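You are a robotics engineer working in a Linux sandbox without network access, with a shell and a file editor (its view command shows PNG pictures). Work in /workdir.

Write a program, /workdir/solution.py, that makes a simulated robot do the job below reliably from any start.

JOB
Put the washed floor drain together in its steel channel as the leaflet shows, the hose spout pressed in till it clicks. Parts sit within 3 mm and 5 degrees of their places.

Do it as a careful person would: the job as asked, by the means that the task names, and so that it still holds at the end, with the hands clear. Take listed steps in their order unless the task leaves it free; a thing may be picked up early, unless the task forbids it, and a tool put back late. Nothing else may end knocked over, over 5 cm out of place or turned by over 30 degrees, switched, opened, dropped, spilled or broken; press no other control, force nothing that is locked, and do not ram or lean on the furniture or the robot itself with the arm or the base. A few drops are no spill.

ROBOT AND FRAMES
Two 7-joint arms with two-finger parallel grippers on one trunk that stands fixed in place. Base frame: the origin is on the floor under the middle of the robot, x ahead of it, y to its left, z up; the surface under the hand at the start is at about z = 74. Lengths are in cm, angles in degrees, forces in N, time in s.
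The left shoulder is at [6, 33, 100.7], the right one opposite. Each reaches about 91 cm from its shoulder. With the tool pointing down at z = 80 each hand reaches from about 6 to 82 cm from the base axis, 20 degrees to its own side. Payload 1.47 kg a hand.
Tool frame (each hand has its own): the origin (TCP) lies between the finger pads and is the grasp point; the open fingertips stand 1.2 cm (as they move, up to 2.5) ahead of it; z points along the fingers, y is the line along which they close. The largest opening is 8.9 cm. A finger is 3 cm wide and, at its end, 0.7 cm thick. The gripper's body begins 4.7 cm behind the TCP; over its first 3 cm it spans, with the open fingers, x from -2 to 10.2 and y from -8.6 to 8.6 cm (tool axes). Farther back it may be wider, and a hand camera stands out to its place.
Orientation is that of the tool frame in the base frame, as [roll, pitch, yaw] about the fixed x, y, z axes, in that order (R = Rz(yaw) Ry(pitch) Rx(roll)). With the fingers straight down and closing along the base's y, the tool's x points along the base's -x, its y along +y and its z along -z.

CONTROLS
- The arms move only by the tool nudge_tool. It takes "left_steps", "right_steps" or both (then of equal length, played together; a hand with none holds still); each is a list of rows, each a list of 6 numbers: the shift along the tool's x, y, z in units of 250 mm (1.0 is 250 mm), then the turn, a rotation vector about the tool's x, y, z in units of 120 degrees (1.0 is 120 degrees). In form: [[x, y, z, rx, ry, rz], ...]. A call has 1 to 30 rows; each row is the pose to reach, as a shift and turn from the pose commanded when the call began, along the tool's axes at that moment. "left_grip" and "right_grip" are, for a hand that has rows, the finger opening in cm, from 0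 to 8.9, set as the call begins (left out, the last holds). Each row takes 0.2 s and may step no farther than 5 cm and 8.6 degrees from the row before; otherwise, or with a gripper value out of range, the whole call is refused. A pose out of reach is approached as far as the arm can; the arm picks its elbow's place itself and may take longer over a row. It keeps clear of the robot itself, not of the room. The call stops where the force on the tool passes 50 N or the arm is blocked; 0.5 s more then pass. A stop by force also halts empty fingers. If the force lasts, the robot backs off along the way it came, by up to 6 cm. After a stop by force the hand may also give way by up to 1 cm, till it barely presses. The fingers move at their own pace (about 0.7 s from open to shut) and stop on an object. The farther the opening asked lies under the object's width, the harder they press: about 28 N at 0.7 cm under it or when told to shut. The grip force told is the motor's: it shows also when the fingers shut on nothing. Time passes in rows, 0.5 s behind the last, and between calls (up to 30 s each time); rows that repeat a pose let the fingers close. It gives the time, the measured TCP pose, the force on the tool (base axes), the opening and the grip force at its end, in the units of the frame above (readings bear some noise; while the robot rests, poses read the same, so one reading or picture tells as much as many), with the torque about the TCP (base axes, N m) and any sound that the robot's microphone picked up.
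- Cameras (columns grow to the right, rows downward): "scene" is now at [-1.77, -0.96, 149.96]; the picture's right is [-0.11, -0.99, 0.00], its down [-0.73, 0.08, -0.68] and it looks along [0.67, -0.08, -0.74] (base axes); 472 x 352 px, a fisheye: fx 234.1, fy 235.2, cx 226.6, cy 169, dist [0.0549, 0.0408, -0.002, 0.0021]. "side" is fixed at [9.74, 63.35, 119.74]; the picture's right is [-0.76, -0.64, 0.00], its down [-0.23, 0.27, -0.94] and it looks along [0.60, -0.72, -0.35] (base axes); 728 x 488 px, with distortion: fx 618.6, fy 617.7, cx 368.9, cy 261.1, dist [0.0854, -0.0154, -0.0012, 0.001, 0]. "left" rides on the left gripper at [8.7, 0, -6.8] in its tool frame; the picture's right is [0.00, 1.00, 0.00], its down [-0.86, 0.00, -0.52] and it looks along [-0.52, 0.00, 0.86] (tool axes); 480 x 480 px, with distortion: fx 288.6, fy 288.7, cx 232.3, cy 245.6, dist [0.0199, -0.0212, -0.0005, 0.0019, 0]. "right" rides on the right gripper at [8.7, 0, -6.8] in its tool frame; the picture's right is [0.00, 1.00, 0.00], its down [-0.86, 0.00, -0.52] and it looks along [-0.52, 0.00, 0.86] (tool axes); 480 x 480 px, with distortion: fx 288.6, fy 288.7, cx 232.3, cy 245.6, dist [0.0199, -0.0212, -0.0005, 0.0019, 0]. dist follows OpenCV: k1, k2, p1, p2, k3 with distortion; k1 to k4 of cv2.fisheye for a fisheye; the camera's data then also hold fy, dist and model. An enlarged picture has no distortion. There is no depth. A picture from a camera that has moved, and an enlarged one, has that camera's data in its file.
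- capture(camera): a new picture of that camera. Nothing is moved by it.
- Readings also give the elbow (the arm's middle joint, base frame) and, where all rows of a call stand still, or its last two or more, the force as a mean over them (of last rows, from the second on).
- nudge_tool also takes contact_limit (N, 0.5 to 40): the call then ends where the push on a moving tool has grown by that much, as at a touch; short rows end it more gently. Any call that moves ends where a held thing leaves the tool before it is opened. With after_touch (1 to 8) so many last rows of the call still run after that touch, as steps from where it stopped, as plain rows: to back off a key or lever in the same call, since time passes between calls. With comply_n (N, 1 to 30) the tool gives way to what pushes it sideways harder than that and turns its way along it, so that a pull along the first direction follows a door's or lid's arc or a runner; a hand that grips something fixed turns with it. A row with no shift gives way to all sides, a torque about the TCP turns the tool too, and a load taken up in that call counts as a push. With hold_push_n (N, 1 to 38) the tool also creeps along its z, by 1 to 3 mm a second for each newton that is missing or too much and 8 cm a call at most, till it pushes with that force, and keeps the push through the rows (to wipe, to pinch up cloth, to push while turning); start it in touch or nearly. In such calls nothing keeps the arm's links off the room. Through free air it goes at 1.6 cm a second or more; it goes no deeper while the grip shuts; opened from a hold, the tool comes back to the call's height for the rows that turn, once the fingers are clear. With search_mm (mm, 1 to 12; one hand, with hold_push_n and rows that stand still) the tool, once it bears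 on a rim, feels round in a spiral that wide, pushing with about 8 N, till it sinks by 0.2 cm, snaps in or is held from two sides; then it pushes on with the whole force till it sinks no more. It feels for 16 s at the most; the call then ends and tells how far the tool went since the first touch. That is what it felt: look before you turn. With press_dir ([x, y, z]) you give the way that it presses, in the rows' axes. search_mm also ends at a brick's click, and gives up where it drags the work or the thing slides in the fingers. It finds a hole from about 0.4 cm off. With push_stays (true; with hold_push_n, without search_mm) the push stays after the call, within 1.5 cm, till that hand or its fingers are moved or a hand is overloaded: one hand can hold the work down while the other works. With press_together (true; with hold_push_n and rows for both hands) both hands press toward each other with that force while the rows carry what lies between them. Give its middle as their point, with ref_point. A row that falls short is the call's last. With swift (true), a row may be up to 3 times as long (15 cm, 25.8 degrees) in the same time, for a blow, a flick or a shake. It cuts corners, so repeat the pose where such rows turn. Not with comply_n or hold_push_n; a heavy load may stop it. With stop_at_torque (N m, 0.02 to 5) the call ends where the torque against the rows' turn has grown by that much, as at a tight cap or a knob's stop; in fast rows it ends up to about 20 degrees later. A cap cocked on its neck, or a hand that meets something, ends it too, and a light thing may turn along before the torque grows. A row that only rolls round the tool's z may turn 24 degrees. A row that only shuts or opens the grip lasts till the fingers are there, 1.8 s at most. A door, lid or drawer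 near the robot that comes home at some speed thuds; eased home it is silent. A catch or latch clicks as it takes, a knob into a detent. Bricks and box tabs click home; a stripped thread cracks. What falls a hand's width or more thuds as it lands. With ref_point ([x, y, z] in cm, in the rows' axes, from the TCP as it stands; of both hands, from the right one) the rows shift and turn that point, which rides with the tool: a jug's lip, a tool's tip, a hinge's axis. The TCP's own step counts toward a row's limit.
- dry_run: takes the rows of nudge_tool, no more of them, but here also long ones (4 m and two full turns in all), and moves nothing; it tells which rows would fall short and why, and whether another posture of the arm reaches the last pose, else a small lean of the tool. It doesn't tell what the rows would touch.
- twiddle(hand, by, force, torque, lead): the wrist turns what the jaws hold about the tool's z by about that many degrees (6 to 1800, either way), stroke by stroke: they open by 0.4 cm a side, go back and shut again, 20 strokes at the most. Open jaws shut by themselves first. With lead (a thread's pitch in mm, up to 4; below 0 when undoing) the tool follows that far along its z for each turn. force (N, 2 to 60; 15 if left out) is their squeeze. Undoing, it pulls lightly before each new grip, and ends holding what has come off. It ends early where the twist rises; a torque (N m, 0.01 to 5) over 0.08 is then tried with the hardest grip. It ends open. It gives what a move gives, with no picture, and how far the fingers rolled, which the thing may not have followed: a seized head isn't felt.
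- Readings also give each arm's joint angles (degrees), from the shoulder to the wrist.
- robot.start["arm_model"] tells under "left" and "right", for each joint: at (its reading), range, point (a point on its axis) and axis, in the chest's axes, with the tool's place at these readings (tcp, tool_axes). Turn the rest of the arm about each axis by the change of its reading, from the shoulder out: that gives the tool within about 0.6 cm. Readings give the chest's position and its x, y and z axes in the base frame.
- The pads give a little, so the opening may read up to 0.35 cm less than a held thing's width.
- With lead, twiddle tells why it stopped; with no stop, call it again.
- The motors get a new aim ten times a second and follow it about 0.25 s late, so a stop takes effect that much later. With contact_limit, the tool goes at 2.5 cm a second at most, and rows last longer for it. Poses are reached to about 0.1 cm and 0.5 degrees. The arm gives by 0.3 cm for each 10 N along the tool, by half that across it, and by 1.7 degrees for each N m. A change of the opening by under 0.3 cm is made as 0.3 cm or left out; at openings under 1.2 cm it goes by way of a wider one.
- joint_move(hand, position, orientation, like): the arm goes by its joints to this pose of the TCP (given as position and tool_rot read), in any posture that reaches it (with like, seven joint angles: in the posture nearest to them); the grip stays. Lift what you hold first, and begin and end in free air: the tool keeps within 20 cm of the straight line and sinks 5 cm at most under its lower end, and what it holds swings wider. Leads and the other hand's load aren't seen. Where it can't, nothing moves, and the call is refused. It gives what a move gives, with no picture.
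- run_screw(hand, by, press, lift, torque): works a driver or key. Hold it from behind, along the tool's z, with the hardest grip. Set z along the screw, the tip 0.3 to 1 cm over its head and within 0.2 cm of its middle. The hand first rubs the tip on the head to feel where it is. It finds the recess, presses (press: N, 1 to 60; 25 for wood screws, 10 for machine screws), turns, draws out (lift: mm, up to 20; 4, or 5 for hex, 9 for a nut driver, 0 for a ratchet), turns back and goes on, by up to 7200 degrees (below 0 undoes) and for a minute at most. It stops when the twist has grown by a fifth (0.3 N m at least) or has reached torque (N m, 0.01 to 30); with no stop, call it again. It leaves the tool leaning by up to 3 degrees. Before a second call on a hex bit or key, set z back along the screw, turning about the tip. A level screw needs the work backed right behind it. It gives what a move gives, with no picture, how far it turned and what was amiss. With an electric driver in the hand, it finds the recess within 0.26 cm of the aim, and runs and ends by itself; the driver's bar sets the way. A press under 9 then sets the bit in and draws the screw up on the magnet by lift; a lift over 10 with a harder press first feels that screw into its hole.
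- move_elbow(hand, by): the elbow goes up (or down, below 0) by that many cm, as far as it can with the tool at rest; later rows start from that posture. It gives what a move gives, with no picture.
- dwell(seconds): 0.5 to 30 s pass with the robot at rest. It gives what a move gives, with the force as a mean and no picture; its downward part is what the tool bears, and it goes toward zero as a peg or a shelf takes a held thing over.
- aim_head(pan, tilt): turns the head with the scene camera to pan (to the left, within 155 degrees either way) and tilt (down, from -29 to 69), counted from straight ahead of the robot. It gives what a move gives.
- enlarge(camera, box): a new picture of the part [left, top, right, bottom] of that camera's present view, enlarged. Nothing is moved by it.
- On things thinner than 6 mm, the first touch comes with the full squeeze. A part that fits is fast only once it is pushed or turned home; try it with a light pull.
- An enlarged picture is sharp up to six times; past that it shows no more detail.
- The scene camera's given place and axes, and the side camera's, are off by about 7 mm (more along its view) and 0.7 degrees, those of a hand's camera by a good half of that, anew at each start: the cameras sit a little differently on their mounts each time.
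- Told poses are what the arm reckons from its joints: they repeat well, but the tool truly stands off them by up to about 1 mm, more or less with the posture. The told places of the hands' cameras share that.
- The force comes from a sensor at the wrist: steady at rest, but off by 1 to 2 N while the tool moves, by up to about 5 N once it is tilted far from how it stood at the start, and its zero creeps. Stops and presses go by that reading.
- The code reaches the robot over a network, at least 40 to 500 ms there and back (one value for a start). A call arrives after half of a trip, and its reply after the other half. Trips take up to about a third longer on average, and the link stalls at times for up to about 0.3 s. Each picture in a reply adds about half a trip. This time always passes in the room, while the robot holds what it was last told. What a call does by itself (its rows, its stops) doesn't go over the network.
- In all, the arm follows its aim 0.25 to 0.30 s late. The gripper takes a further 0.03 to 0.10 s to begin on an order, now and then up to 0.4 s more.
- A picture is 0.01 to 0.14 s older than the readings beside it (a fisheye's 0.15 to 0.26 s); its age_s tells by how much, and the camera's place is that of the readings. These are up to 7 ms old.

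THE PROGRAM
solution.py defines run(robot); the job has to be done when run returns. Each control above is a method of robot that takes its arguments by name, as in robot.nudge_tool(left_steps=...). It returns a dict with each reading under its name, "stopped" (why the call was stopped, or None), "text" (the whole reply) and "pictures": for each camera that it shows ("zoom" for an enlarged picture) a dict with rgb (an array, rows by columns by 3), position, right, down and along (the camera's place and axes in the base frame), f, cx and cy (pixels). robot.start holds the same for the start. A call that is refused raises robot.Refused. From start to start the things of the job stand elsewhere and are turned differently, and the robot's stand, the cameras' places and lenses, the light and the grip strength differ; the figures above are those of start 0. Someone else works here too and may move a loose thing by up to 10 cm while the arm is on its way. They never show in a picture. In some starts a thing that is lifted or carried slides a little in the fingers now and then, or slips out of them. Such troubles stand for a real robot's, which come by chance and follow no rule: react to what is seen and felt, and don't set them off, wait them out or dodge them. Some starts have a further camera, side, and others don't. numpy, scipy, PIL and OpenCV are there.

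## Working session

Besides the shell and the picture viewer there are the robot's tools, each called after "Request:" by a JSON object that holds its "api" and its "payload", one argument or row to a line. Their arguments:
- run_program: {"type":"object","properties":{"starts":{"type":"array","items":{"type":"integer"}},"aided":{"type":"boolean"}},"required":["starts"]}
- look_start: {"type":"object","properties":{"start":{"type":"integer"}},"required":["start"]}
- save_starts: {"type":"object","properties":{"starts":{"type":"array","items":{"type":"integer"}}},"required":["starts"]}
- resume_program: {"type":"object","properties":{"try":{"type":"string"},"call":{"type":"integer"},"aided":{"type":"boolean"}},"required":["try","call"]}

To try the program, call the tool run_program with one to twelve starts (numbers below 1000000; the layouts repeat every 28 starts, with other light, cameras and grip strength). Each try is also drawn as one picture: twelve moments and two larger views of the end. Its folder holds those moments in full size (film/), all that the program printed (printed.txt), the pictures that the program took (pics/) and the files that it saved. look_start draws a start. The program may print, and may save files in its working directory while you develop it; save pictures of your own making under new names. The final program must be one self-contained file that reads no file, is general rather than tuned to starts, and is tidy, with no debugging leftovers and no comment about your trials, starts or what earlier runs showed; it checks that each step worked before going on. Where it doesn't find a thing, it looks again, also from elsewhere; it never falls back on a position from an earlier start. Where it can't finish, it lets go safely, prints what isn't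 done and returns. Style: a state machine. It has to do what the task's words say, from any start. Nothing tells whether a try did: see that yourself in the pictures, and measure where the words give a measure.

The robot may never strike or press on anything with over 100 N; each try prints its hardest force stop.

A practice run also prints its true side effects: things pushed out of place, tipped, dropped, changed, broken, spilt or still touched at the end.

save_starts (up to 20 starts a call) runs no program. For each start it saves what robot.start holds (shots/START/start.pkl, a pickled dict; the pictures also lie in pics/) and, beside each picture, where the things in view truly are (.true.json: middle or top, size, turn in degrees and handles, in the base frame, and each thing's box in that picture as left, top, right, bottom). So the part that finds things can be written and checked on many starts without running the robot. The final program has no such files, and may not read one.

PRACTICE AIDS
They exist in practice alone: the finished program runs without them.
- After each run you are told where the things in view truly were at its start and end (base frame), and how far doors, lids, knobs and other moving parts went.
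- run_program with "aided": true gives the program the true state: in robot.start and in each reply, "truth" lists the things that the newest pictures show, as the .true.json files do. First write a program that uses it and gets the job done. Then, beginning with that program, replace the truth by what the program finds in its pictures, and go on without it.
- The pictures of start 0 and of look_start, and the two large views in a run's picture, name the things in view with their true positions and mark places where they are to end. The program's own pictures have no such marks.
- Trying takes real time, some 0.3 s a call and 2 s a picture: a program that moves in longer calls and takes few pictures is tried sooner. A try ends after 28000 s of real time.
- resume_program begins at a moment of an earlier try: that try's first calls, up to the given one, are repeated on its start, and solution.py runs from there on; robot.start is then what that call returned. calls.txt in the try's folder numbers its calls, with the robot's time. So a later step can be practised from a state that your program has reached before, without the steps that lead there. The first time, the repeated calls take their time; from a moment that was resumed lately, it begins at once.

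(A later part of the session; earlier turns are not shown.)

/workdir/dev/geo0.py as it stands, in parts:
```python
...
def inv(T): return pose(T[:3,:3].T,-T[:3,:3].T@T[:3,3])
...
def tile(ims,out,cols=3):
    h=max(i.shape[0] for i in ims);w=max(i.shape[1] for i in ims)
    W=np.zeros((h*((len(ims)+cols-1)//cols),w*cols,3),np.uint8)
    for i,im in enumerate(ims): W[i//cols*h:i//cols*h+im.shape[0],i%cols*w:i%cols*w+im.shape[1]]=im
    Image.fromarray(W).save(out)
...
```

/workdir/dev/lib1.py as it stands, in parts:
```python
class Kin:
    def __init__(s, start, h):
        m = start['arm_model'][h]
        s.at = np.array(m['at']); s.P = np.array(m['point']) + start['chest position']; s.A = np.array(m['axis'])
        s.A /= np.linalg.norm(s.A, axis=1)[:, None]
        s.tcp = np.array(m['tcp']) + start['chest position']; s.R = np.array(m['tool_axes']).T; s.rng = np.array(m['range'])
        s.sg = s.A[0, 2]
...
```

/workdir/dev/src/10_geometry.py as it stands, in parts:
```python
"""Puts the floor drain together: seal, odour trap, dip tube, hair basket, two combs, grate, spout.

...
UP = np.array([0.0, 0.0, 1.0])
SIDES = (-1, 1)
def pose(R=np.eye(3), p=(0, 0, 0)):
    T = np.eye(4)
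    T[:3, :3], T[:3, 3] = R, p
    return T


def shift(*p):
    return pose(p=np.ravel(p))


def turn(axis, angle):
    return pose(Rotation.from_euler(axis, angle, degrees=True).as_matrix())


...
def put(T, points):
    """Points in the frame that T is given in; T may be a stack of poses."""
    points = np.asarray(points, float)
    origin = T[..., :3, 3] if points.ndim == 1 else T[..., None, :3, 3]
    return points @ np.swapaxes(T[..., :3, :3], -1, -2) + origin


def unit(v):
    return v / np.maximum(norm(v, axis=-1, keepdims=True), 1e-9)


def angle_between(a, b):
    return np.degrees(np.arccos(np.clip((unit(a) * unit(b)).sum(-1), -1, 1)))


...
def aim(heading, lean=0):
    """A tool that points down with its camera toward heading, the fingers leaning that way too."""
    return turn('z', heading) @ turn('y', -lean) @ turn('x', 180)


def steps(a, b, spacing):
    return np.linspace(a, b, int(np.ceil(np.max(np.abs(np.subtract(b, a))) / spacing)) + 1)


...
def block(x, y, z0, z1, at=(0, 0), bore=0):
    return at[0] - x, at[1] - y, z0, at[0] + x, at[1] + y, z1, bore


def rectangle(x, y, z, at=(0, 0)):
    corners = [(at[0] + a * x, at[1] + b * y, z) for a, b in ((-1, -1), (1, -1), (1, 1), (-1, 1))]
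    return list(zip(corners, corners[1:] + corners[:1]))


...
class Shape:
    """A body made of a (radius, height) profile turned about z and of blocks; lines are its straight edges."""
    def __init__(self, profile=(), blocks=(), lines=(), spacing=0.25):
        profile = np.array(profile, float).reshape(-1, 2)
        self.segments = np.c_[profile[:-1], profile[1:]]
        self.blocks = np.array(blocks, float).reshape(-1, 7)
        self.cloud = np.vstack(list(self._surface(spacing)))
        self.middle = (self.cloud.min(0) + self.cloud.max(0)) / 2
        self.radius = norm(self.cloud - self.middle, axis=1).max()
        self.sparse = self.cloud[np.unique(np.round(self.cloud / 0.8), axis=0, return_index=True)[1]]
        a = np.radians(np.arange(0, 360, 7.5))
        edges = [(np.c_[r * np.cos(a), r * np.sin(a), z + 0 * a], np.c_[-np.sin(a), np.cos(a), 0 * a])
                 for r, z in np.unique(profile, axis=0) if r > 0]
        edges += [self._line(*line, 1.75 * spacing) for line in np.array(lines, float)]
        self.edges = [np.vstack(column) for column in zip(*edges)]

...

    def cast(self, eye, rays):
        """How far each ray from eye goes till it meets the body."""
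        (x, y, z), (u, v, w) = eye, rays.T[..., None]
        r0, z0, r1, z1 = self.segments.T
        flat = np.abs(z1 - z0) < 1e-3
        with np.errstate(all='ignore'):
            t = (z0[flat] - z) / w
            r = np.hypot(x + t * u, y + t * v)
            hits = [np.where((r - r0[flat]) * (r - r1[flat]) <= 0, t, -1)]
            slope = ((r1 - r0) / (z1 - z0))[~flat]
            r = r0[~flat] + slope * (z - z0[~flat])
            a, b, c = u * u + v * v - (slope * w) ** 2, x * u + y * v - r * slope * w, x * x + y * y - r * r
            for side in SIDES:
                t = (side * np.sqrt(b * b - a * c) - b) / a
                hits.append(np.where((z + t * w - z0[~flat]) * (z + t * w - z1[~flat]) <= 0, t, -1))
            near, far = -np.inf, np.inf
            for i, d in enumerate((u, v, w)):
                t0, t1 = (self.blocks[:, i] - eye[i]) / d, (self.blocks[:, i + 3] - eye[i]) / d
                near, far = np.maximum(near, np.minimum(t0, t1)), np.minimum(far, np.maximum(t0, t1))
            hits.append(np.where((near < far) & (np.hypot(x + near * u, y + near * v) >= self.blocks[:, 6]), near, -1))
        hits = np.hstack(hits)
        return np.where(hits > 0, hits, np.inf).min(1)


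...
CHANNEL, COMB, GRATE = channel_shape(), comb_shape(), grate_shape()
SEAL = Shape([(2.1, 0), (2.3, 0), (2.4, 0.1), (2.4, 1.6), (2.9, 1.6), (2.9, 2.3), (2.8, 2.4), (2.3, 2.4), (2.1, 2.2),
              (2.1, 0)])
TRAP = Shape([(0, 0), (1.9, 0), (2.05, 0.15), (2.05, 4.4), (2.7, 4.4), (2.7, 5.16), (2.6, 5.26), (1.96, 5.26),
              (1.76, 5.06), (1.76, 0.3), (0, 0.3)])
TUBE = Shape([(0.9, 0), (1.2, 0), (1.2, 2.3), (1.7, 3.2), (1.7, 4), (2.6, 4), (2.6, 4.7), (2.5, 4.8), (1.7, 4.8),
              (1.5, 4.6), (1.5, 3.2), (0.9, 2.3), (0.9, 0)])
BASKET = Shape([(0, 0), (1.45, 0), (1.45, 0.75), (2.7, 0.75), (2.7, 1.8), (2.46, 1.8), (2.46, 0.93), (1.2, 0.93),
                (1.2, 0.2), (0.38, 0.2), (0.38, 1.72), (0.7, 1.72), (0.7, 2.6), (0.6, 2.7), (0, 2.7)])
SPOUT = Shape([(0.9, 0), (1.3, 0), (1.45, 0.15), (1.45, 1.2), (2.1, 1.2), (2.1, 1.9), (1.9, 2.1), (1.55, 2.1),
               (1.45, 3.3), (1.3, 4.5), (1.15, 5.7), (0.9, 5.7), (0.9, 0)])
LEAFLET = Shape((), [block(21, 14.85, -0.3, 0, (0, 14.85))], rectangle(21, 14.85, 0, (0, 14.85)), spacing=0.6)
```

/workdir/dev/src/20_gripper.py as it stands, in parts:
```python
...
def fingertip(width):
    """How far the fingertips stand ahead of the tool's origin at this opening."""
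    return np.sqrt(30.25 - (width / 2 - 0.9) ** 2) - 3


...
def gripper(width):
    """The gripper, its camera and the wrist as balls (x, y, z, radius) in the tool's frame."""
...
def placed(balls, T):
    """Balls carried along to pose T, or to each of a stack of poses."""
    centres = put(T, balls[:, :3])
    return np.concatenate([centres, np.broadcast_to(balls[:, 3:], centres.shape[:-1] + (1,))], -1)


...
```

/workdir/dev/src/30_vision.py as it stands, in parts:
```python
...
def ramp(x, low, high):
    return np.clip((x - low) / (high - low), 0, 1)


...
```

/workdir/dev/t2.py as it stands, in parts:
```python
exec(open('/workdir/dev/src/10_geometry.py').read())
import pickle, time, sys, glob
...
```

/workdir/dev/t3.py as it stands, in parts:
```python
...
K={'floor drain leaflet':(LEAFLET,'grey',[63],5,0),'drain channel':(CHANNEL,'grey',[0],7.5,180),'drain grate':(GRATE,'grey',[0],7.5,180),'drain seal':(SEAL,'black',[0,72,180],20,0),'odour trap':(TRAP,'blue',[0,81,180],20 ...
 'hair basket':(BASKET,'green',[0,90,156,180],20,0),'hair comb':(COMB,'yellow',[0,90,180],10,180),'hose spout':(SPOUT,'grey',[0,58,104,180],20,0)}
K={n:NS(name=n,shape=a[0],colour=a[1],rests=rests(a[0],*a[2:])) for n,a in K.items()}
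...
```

```bash
cd /workdir
cat > dev/src/25_parts.py <<'EOF'


# ---------------------------------------------------------------- the parts and how to hold them

@dataclass
class Hold:
    """A place to pinch a part: the pads close along frame's y onto its origin; lean 0 comes down frame's z."""
    frame: np.ndarray
    width: float
    leans: tuple = range(-165, 181, 15)
    final: bool = False
    cost: float = 0


@dataclass
class Grip:
    """The tool's pose in a part's frame, with the part's width there; a final grip may bring it to its seat."""
    pose: np.ndarray
    width: float
    final: bool = False
    cost: float = 0

    @property
    def opening(self):
        return min(WIDEST, self.width + 1.8)


@dataclass
class Kind:
    name: str
    shape: Shape
    colour: str
    tilts: tuple                # the tilts at which it can lie on a level surface
    spin: int = 0               # the turn about z that leaves it alike; 0 if it is round
    seats: tuple = ()           # its poses in the finished drain, in the channel's frame
    holds: tuple = ()
    mouth: float = 0            # how far above its seat it first meets its guide
    entry: float = 0            # how far above its seat it goes without force
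    pusher: tuple = None        # for a tight fit: the opening and the height at which the fingertips push on it
    clicks: bool = False

    def spins(self):
        return np.array([turn('z', a) for a in range(0, 360, self.spin or 15)])

    def resting(self, tilt, heading):
        """Its pose when it lies at this tilt with its middle over the origin."""
        T = turn('z', heading) @ turn('y', tilt)
        return shift(*-put(T, self.shape.middle)[:2], -put(T, self.shape.cloud)[:, 2].min()) @ T

    def rests(self, tilts=None):
        step = 20 if self.shape.radius < 5 else 7.5
        return [self.resting(tilt, heading) for tilt in tilts or self.tilts
                for heading in np.arange(0, 360 if tilt % 180 else self.spin or 1, step)]

    def levelled(self, T):
        """A round part's pose turned about its own axis so that its y lies level."""
        return T if self.spin else T @ turn('z', np.degrees(np.arctan2(-T[2, 1], -T[2, 0])))

    def grips(self):
        """All grips that its holds allow, the firmest first."""
        grips = []
        for hold in self.holds:
            for lean, depth, aside in product(hold.leans, (1.4, 1, 0.7, 0.45, 0.25), (0, -0.7, 0.7)):
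                T = hold.frame @ aim(0, lean) @ shift(aside, 0, depth - fingertip(hold.width))
                final = hold.final and abs(lean) <= 50
                cost = hold.cost + 0.5 * (1.4 - depth) + 0.3 * abs(aside) + final * (abs(lean) / 30) ** 1.5
                grips.append(Grip(T, hold.width, final, cost))
        return sorted(grips, key=lambda grip: grip.cost)


TOP = (0, -8, 8, -15, 15, -22, 22, -30, 30, 38, 45, 50)
FLANK = tuple(s * a for s in SIDES for a in range(60, 181, 15))
FOOT = tuple(180 + a for a in TOP)
ACROSS, ON_EDGE = turn('z', 90), turn('x', 90) @ turn('y', 90)

KINDS = {kind.name: kind for kind in (
    Kind('leaflet', LEAFLET, 'grey', (-63,)),
    Kind('channel', CHANNEL, 'grey', (0,), 180),
    Kind('seal', SEAL, 'black', (0, 72, 180), 0, (shift(0, 0, 3.68),), mouth=1.6, entry=1.15, pusher=(4.4, 2.4), holds=(
        *[Hold(shift(0, s * 2.18, 1.9), 1.4, TOP, final=True) for s in SIDES],
        *[Hold(shift(0, s * 1.93, 0.4), 0.9, FOOT) for s in SIDES],
        Hold(shift(2.2, 0, 1.2) @ ON_EDGE, 2.4, range(-30, 31, 15), cost=1))),
    Kind('odour trap', TRAP, 'blue', (0, 81, 180), 0, (shift(0, 0, 1.68),), mouth=4.4, holds=(
        Hold(shift(0, 0, 4.9), 5.4, TOP + FLANK, final=True), Hold(shift(0, 0, 2), 4.1, FLANK),
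        Hold(shift(0, 0, 0.8), 4.1, FOOT))),
    Kind('dip tube', TUBE, 'grey', (0, 71, 180), 0, (shift(0, 0, 2.94),), mouth=4, holds=(
        Hold(shift(0, 0, 4.45), 5.2, TOP + FLANK, final=True), Hold(shift(0, 0, 0.7), 2.4, FLANK))),
    Kind('hair basket', BASKET, 'green', (0, 90, 156, 180), 0, (shift(0, 0, 6.99),), mouth=0.75, holds=(
        Hold(shift(0, 0, 1.35), 5.4, TOP + FLANK, final=True), Hold(shift(0, 0, 2.25), 1.4, TOP, final=True, cost=0.8))),
    Kind('hair comb', COMB, 'yellow', (0, 90, 180), 180, (shift(-8.8, 0, 7.47), shift(8.8, 0, 7.47)), mouth=3.2, holds=(
        Hold(shift(0, 0, 1.7) @ ACROSS, 1.4, TOP + (60,), final=True),
        *[Hold(shift(0, 0, 1.5) @ turn('y', skew) @ ACROSS, 1.4, TOP, cost=2 + abs(skew) / 10) for skew in (-22, -12, 12, 22)],
        Hold(shift(0, 5.1, 0.8) @ ACROSS, 1.4, TOP + FOOT, cost=1),
        *[Hold(shift(0, s * 5.1, 1.03) @ ON_EDGE, 2.05, TOP, cost=1) for s in SIDES])),
    Kind('grate', GRATE, 'grey', (0,), 180, (shift(0, 0, 9.97),), mouth=0.7, holds=tuple(
        Hold(shift(0, 0, 1.4) @ turn('z', a), 4, TOP, final=True) for a in range(0, 180, 15))),
    Kind('hose spout', SPOUT, 'grey', (0, 58, 104, 180), 0, (shift(0, 0, 10.8),), mouth=1.2, entry=0.4,
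         pusher=(3.3, 2.1), clicks=True, holds=(
        Hold(shift(0, 0, 1.65), 4.2, (0, -8, 8), final=True), Hold(shift(0, 0, 0.2), 2.9, FLANK))),
)}
ORDER = ('seal', 'odour trap', 'dip tube', 'hair basket', 'hair comb', 'hair comb', 'grate', 'hose spout')


@dataclass(eq=False)
class Thing:
    kind: Kind
    pose: np.ndarray = None
    seat: np.ndarray = None     # its place in the channel's frame, once one is taken
    done: bool = False

    @property
    def shape(self):
        return self.kind.shape

    @property
    def middle(self):
        return put(self.pose, self.shape.middle)
EOF
python - <<'EOF'
s=open('dev/src/10_geometry.py').read()
s=s.replace("LEAFLET = Shape((), [block(21, 14.85, -0.3, 0, (0, 14.85))], rectangle(21, 14.85, 0, (0, 14.85)), spacing=0.6)","LEAFLET = Shape((), [block(14.85, 21, -0.3, 0)], rectangle(14.85, 21, 0), spacing=0.6)")
s=s.replace("""        self.middle = (self.cloud.min(0) + self.cloud.max(0)) / 2
""","""        self.tree = cKDTree(self.cloud)
        self.middle, self.half = (self.cloud.min(0) + self.cloud.max(0)) / 2, np.ptp(self.cloud, axis=0) / 2
""")
s=s.replace('''    def cast(self, eye, rays):''','''    def room(self, centres, radii, limit):
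        """How far each ball stays from the surface, told up to limit."""
        room = np.full(radii.shape, float(limit))
        near = (np.abs(centres - self.middle) - self.half).max(-1) < radii + limit
        for group in (near & (radii < 1.05), near & (radii >= 1.05)):
            if group.any():
                distance = self.tree.query(centres[group], distance_upper_bound=radii[group].max() + limit, eps=0.03)[0]
                room[group] = np.minimum(distance - radii[group], limit)
        return room

    def cast(self, eye, rays):''')
open('dev/src/10_geometry.py','w').write(s)
EOF
cat > dev/src/40_planning.py <<'EOF'


# ---------------------------------------------------------------- arm and planning

class Arm:
    """The kinematics of one arm. Its postures keep the elbow up and the third joint at zero."""

    def __init__(self, start, name):
        model = start['arm_model'][name]
        self.chest = pose(np.array(start['chest axes']).T, start['chest position'])
        self.at, self.points, self.axes = np.array(model['at']), np.array(model['point']), unit(np.array(model['axis']))
        self.tool = pose(Rotation.from_matrix(np.array(model['tool_axes']).T).as_matrix(), model['tcp'])
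        self.mirror = np.sign(self.axes[0, 2])
        self.shoulder = put(self.chest, self.points[1])
        self.side = np.sign(self.shoulder[1])
        tool, joints = self.forward(np.zeros((1, 7)))
        self.tool_at_zero = (inv(self.chest) @ tool[0])[:3, :3]
        self.wrist = put(inv(tool[0]), joints[0, 5]) @ self.tool_at_zero.T
        self.upper, self.fore = ((joints[0, b] - joints[0, a]) @ self.chest[:3, :3] @ (1j, 0, 1) for a, b in ((1, 3), (3, 5)))

    def forward(self, q):
        """The tool's poses and the joints' places for a stack of postures."""
        T, joints = np.tile(self.chest, (len(q), 1, 1)), []
        for point, axis, angle in zip(self.points, self.axes, np.radians(q - self.at).T):
            joints.append(put(T, point))
            link = np.tile(np.eye(4), (len(q), 1, 1))
            link[:, :3, :3] = Rotation.from_rotvec(angle[:, None] * axis).as_matrix()
            link[:, :3, 3] = point - link[:, :3, :3] @ point
            T = T @ link
        return T @ self.tool, np.stack(joints, 1)

    def solve(self, poses):
        """The postures for a stack of tool poses, and how awkward each is (infinite if out of reach)."""
        poses = inv(self.chest) @ poses
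        R = poses[:, :3, :3] @ self.tool_at_zero.T
        base = poses[:, :3, 3] + R[:, :, 2] * self.wrist[2] - self.points[1]
        a, b, offset = abs(self.upper), abs(self.fore), 0 * base
        for _ in range(12):
            wrist = base + offset
            pan, reach = np.arctan2(wrist[:, 1], wrist[:, 0]), wrist[:, 2] + 1j * norm(wrist[:, :2], axis=1)
            bend = np.arccos(np.clip((abs(reach) ** 2 - a * a - b * b) / (2 * a * b), -1, 1))
            upper = np.angle(reach / (a + b * np.exp(1j * bend)))
            pitch = upper + bend - np.angle(self.fore)
            fore = Rotation.from_euler('ZY', np.c_[pan, pitch]).as_matrix()
            hand = np.swapaxes(fore, 1, 2) @ R
            before, offset = offset, unit(fore[:, :, 2] - R[:, :, 2] * hand[:, 2, 2:]) * -self.wrist[0]
        lift = upper - np.angle(self.upper)
        q = np.degrees(np.c_[pan, lift, 0 * pan, lift - pitch, -np.arctan2(hand[:, 1, 2], hand[:, 0, 2]),
                             np.arccos(np.clip(hand[:, 2, 2], -1, 1)), -np.arctan2(hand[:, 2, 1], -hand[:, 2, 0])])
        q[:, ::2] *= self.mirror
        fine = ((norm(offset - before, axis=1) < 0.05) & (np.abs(q[:, [0, 1, 4, 6]]) < (120, 105, 150, 160)).all(1)
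                & (q[:, 3] > 36) & (q[:, 3] < 165) & (q[:, 5] > 12) & (q[:, 5] < 160))
        cost = (2 * ramp(q[:, 3], 65, 36) ** 2 + ramp(q[:, 3], 130, 165) + ramp(q[:, 5], 40, 12) ** 2
                + 0.5 * (q[:, 4] / 100) ** 2 + 0.5 * (q[:, 6] / 140) ** 4)
        return q, np.where(fine, cost, np.inf)

    def body(self, q, width):
        """The balls of gripper, forearm and upper arm for a stack of postures."""
        tool, joints = self.forward(q)
        limbs = np.concatenate([np.linspace(joints[:, a], joints[:, b], n, axis=1) for a, b, n in ((5, 3, 7), (3, 1, 4))], 1)
        return np.concatenate([placed(gripper(width), tool), np.dstack([limbs, np.full(limbs.shape[:2], 6.0)])], 1)


@dataclass
class Scene:
    """What stands in the way: the table top and some things."""
    table: float
    things: list

    def room(self, balls, limit=1.5):
        room = np.minimum(balls[..., 2] - balls[..., 3] - self.table, limit)
        for thing in self.things:
            room = np.minimum(room, thing.shape.room(put(inv(thing.pose), balls[..., :3]), balls[..., 3], limit))
        return room

    def tightness(self, balls):
        """How close a run of gripper poses comes to anything; infinite if it would touch."""
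        room, finger = self.room(balls), balls[..., 3] < 0.5
        fingers, rest = room[finger].min(), room[~finger].min()
        return np.inf if fingers < 0.08 or rest < 0.4 else ramp(fingers, 0.3, 0.08) * 0.3 + ramp(rest, 1.5, 0.4) ** 2 * 1.5


def raised(T, heights):
    return np.array([shift(0, 0, h) @ T for h in heights])


def best_pose(arm, poses, width, scene, climb, extra=0):
    """The handiest of these tool poses that the arm can also come straight down to from climb above: (cost, index)."""
    q, cost = arm.solve(poses)
    above, cost_above = arm.solve(shift(0, 0, climb) @ poses)
    cost = np.where(np.abs(above - q).max(1) < 45, (cost + cost_above) / 2 + extra, np.inf)
    best = np.inf, None
    for i in np.argsort(cost):
        if cost[i] >= best[0]:
            break
        for heights in ([0], steps(0, climb, 1)):
            total = cost[i] + scene.tightness(placed(gripper(width), raised(poses[i], heights)))
            if total >= best[0]:
                break
        else:
            if scene.room(arm.body(np.array([q[i], above[i]]), width)[:, -11:]).min() > 0.5:
                best = total, i
    return best


def plan_pick(arm, thing, grip, scene):
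    """How to take a thing with this grip: (cost, tool pose)."""
    poses = thing.kind.levelled(thing.pose) @ thing.kind.spins() @ grip.pose
    poses = poses[poses[:, 2, 2] < -0.45]
    if not thing.kind.spin and abs(thing.pose[2, 2]) < 0.9:
        poses = poses[np.abs(poses[:, 2, 1]) < 0.3]
    if not len(poses):
        return np.inf, None
    cost, i = best_pose(arm, poses, grip.opening, scene, 4, 1.5 * (1 + poses[:, 2, 2]))
    return cost, None if i is None else poses[i]


def plan_release(arm, grip, places, scene, climb, extra=0):
    """How to bring a held part down to one of these poses and let go: (cost, the part's pose)."""
    cost, i = best_pose(arm, places @ grip.pose, grip.width + 0.7, scene, climb, extra)
    return cost, None if i is None else places[i]


def plan_handover(giver, given, taker, taken, kind, scene):
    """Where in the air the taker can get its grip on a part that the giver holds: (cost, part's pose, taker's grip pose)."""
    def apart(grip):
        ways = [(placed(gripper(given.width), given.pose), placed(gripper(taken.opening), grip @ shift(0, 0, -back)))
                for back in (0, 1, 2, 4)]
        ways += [(placed(gripper(taken.width), grip), placed(gripper(given.opening), given.pose @ shift(0, 0, -back)))
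                 for back in (0, 1, 2, 4)]
        room = 1
        for a, b in ways:
            room = min(room, gap(a, b))
            if room < 0.3:
                break
        return room

    spots = [shift(x, 0, scene.table + z) for x, z in ((42, 22), (50, 25))]
    attitudes = np.array([aim(-taker.side * heading, lean) @ turn('z', roll) for heading, lean, roll
                          in product((45, 70, 95), (15, 30, 45, 60, 75, 90), range(0, 360, 30))])
    best = np.inf, None, None
    for grip in kind.spins()[::1 if kind.spin else 2] @ taken.pose:
        room = apart(grip)
        if room < 0.3:
            continue
        takes = np.concatenate([spot @ attitudes for spot in spots])
        q_take, cost = taker.solve(takes)
        q_give, cost_give = giver.solve(takes @ inv(grip) @ given.pose)
        cost += cost_give + taker.solve(takes @ shift(0, 0, -7))[1] + 1 - room
        for i in np.argsort(cost)[:6]:
            if cost[i] < best[0]:
                a, b = taker.body(q_take[[i]], taken.opening)[0], giver.body(q_give[[i]], given.width)[0]
                if min(gap(a[-11:], b), gap(a, b[-11:])) > 4 and scene.room(np.vstack([a, b])).min() >= 1.5:
                    best = cost[i], takes[i] @ inv(grip), grip
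    return best


def plan_way(arm, start, goal, width, load, scene, other):
    """Postures that lead from the posture start to the tool pose goal, clear of the scene and the other arm."""
    def free(a, b):
        postures = steps(a, b, 2)
        balls = arm.body(postures, width)
        if load is not None:
            balls = np.concatenate([balls, placed(load, arm.forward(postures)[0])], 1)
        return min(scene.room(balls).min(), min(gap(row, other) for row in balls[::2]) - 1)

    def above(T):
        inward = unit((arm.shoulder - T[:3, 3]) * (1, 1, 0))
        q, cost = arm.solve(np.array([shift(UP * up + inward * back) @ T for up, back in
                                      ((4, 0), (4, 3), (9, 0), (9, 5), (15, 3), (15, 10), (22, 12), (4, 10))]))
        return [[]] + [[posture] for posture in q[np.isfinite(cost)]]

    end = arm.solve(goal[None])[0][0]
    needed = min(1.2, 0.7 * free(start, start), 0.7 * free(end, end))
    routes = [[start, *a, *b, end] for a, b in product(above(arm.forward(start[None])[0][0]), above(goal))]
    checked = lru_cache(None)(lambda a, b: free(np.array(a), np.array(b)) >= min(needed, 1.2) - 0.02)
    for route in sorted(routes, key=lambda route: norm(np.diff(route, axis=0), axis=1).sum()):
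        legs = list(zip(route, route[1:]))
        if all(checked(tuple(a), tuple(b)) for a, b in legs):
            return np.vstack([steps(a, b, 1) for a, b in legs])
    return None
EOF
cat > dev/t4.py <<'EOF'
import glob
for f in sorted(glob.glob('/workdir/dev/src/[1-4]*.py')): exec(open(f).read())
import pickle, time, sys, json
np.set_printoptions(precision=2,suppress=True,linewidth=170)
NAMES={'floor drain leaflet':'leaflet','drain channel':'channel','drain seal':'seal','drain grate':'grate'}
def layout(s):
    st=pickle.load(open(f'/workdir/shots/{s}/start.pkl','rb')); T={}
    for f in glob.glob(f'/workdir/shots/{s}/pics/*.true.json'):
        for t in json.load(open(f))['things']: T[(t['name'],tuple(t['centre']))]=t
    for f in glob.glob(f'/workdir/runs/006_start{s}/log.pkl'):
        for e in pickle.load(open(f,'rb')):
            for t in e['truth']:
                if 'leaf' in t['name']: T[('l',0)]=t
    out=[]
    for t in T.values():
        k=KINDS[NAMES.get(t['name'],t['name'])]
        if k.name=='leaflet': P=shift(t['centre'][0]-9.65+6.7,t['centre'][1],74)@k.resting(-63,t['yaw']+90)
        else: P=shift(*t['centre'][:2],74)@k.resting(t['tilt'],t['yaw'])
        out.append(Thing(k,P))
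    return st,out
if __name__=='__main__':
  st,_=layout(0)
  for h in ('left','right'):
    a=Arm(st,h); q=np.random.uniform([-60,-30,0,45,-140,20,-150],[60,60,0,140,140,140,150],(2000,7)); T=a.forward(q)[0]; t=time.time(); q2,c=a.solve(T); ok=np.isfinite(c)
    print(h,time.time()-t,ok.mean(),np.percentile(np.abs(q2-q)[ok].max(1),[50,95,99,100]),np.abs(a.forward(q2)[0]-T)[ok].max(),a.wrist,a.upper,a.fore)
  for s in sys.argv[1:]:
    st,things=layout(s); arms={h:Arm(st,h) for h in ('left','right')}; ch=[t for t in things if t.kind.name=='channel'][0]; line='%2s'%s; used=set()
    for n in ORDER:
        t0=time.time(); th=[t for t in things if t.kind.name==n and t not in used][0]; used.add(th); k=th.kind
        seat=k.seats[sum(t.kind is k for t in used)-1]
        places=ch.pose@shift(0,0,k.entry)@seat@k.spins(); climb=12.2-seat[2,3]-k.entry
        full=Scene(74,things); rest=Scene(74,[t for t in things if t is not th]); best=(np.inf,)
        for g in k.grips():
            if g.cost>=best[0]: break
            if not g.final: continue
            for h,a in arms.items():
                c,T=plan_pick(a,th,g,full)
                if g.cost+c<best[0]:
                    c2,P=plan_release(a,g,places,rest,climb)
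                    if g.cost+c+c2<best[0]: best=(g.cost+c+c2,h,g,T,P)
        if np.isfinite(best[0]): line+=' | %s %s %.1f l%d %.0fs'%(n[-4:],best[1][0],best[0],angle_between(best[3][:3,2],-UP)+.5,time.time()-t0)
        else: line+=' | %s NONE %.0fs'%(n[-4:],time.time()-t0)
        th.pose=ch.pose@seat
    print(line,flush=True)
EOF
python dev/t4.py 0 1 2 3 4 5 6 7 8 9 10 11 12 13
```

```text
Traceback (most recent call last):
  File "/workdir/dev/t4.py", line 25, in <module>
    print(h,time.time()-t,ok.mean(),np.percentile(np.abs(q2-q)[ok].max(1),[50,95,99,100]),np.abs(a.forward(q2)[0]-T)[ok].max(),a.wrist,a.upper,a.fore)
                                    ~~~~~~~~~~~~~^^^^^^^^^^^^^^^^^^^^^^^^^^^^^^^^^^^^^^^^
IndexError: index -1 is out of bounds for axis 0 with size 0
```

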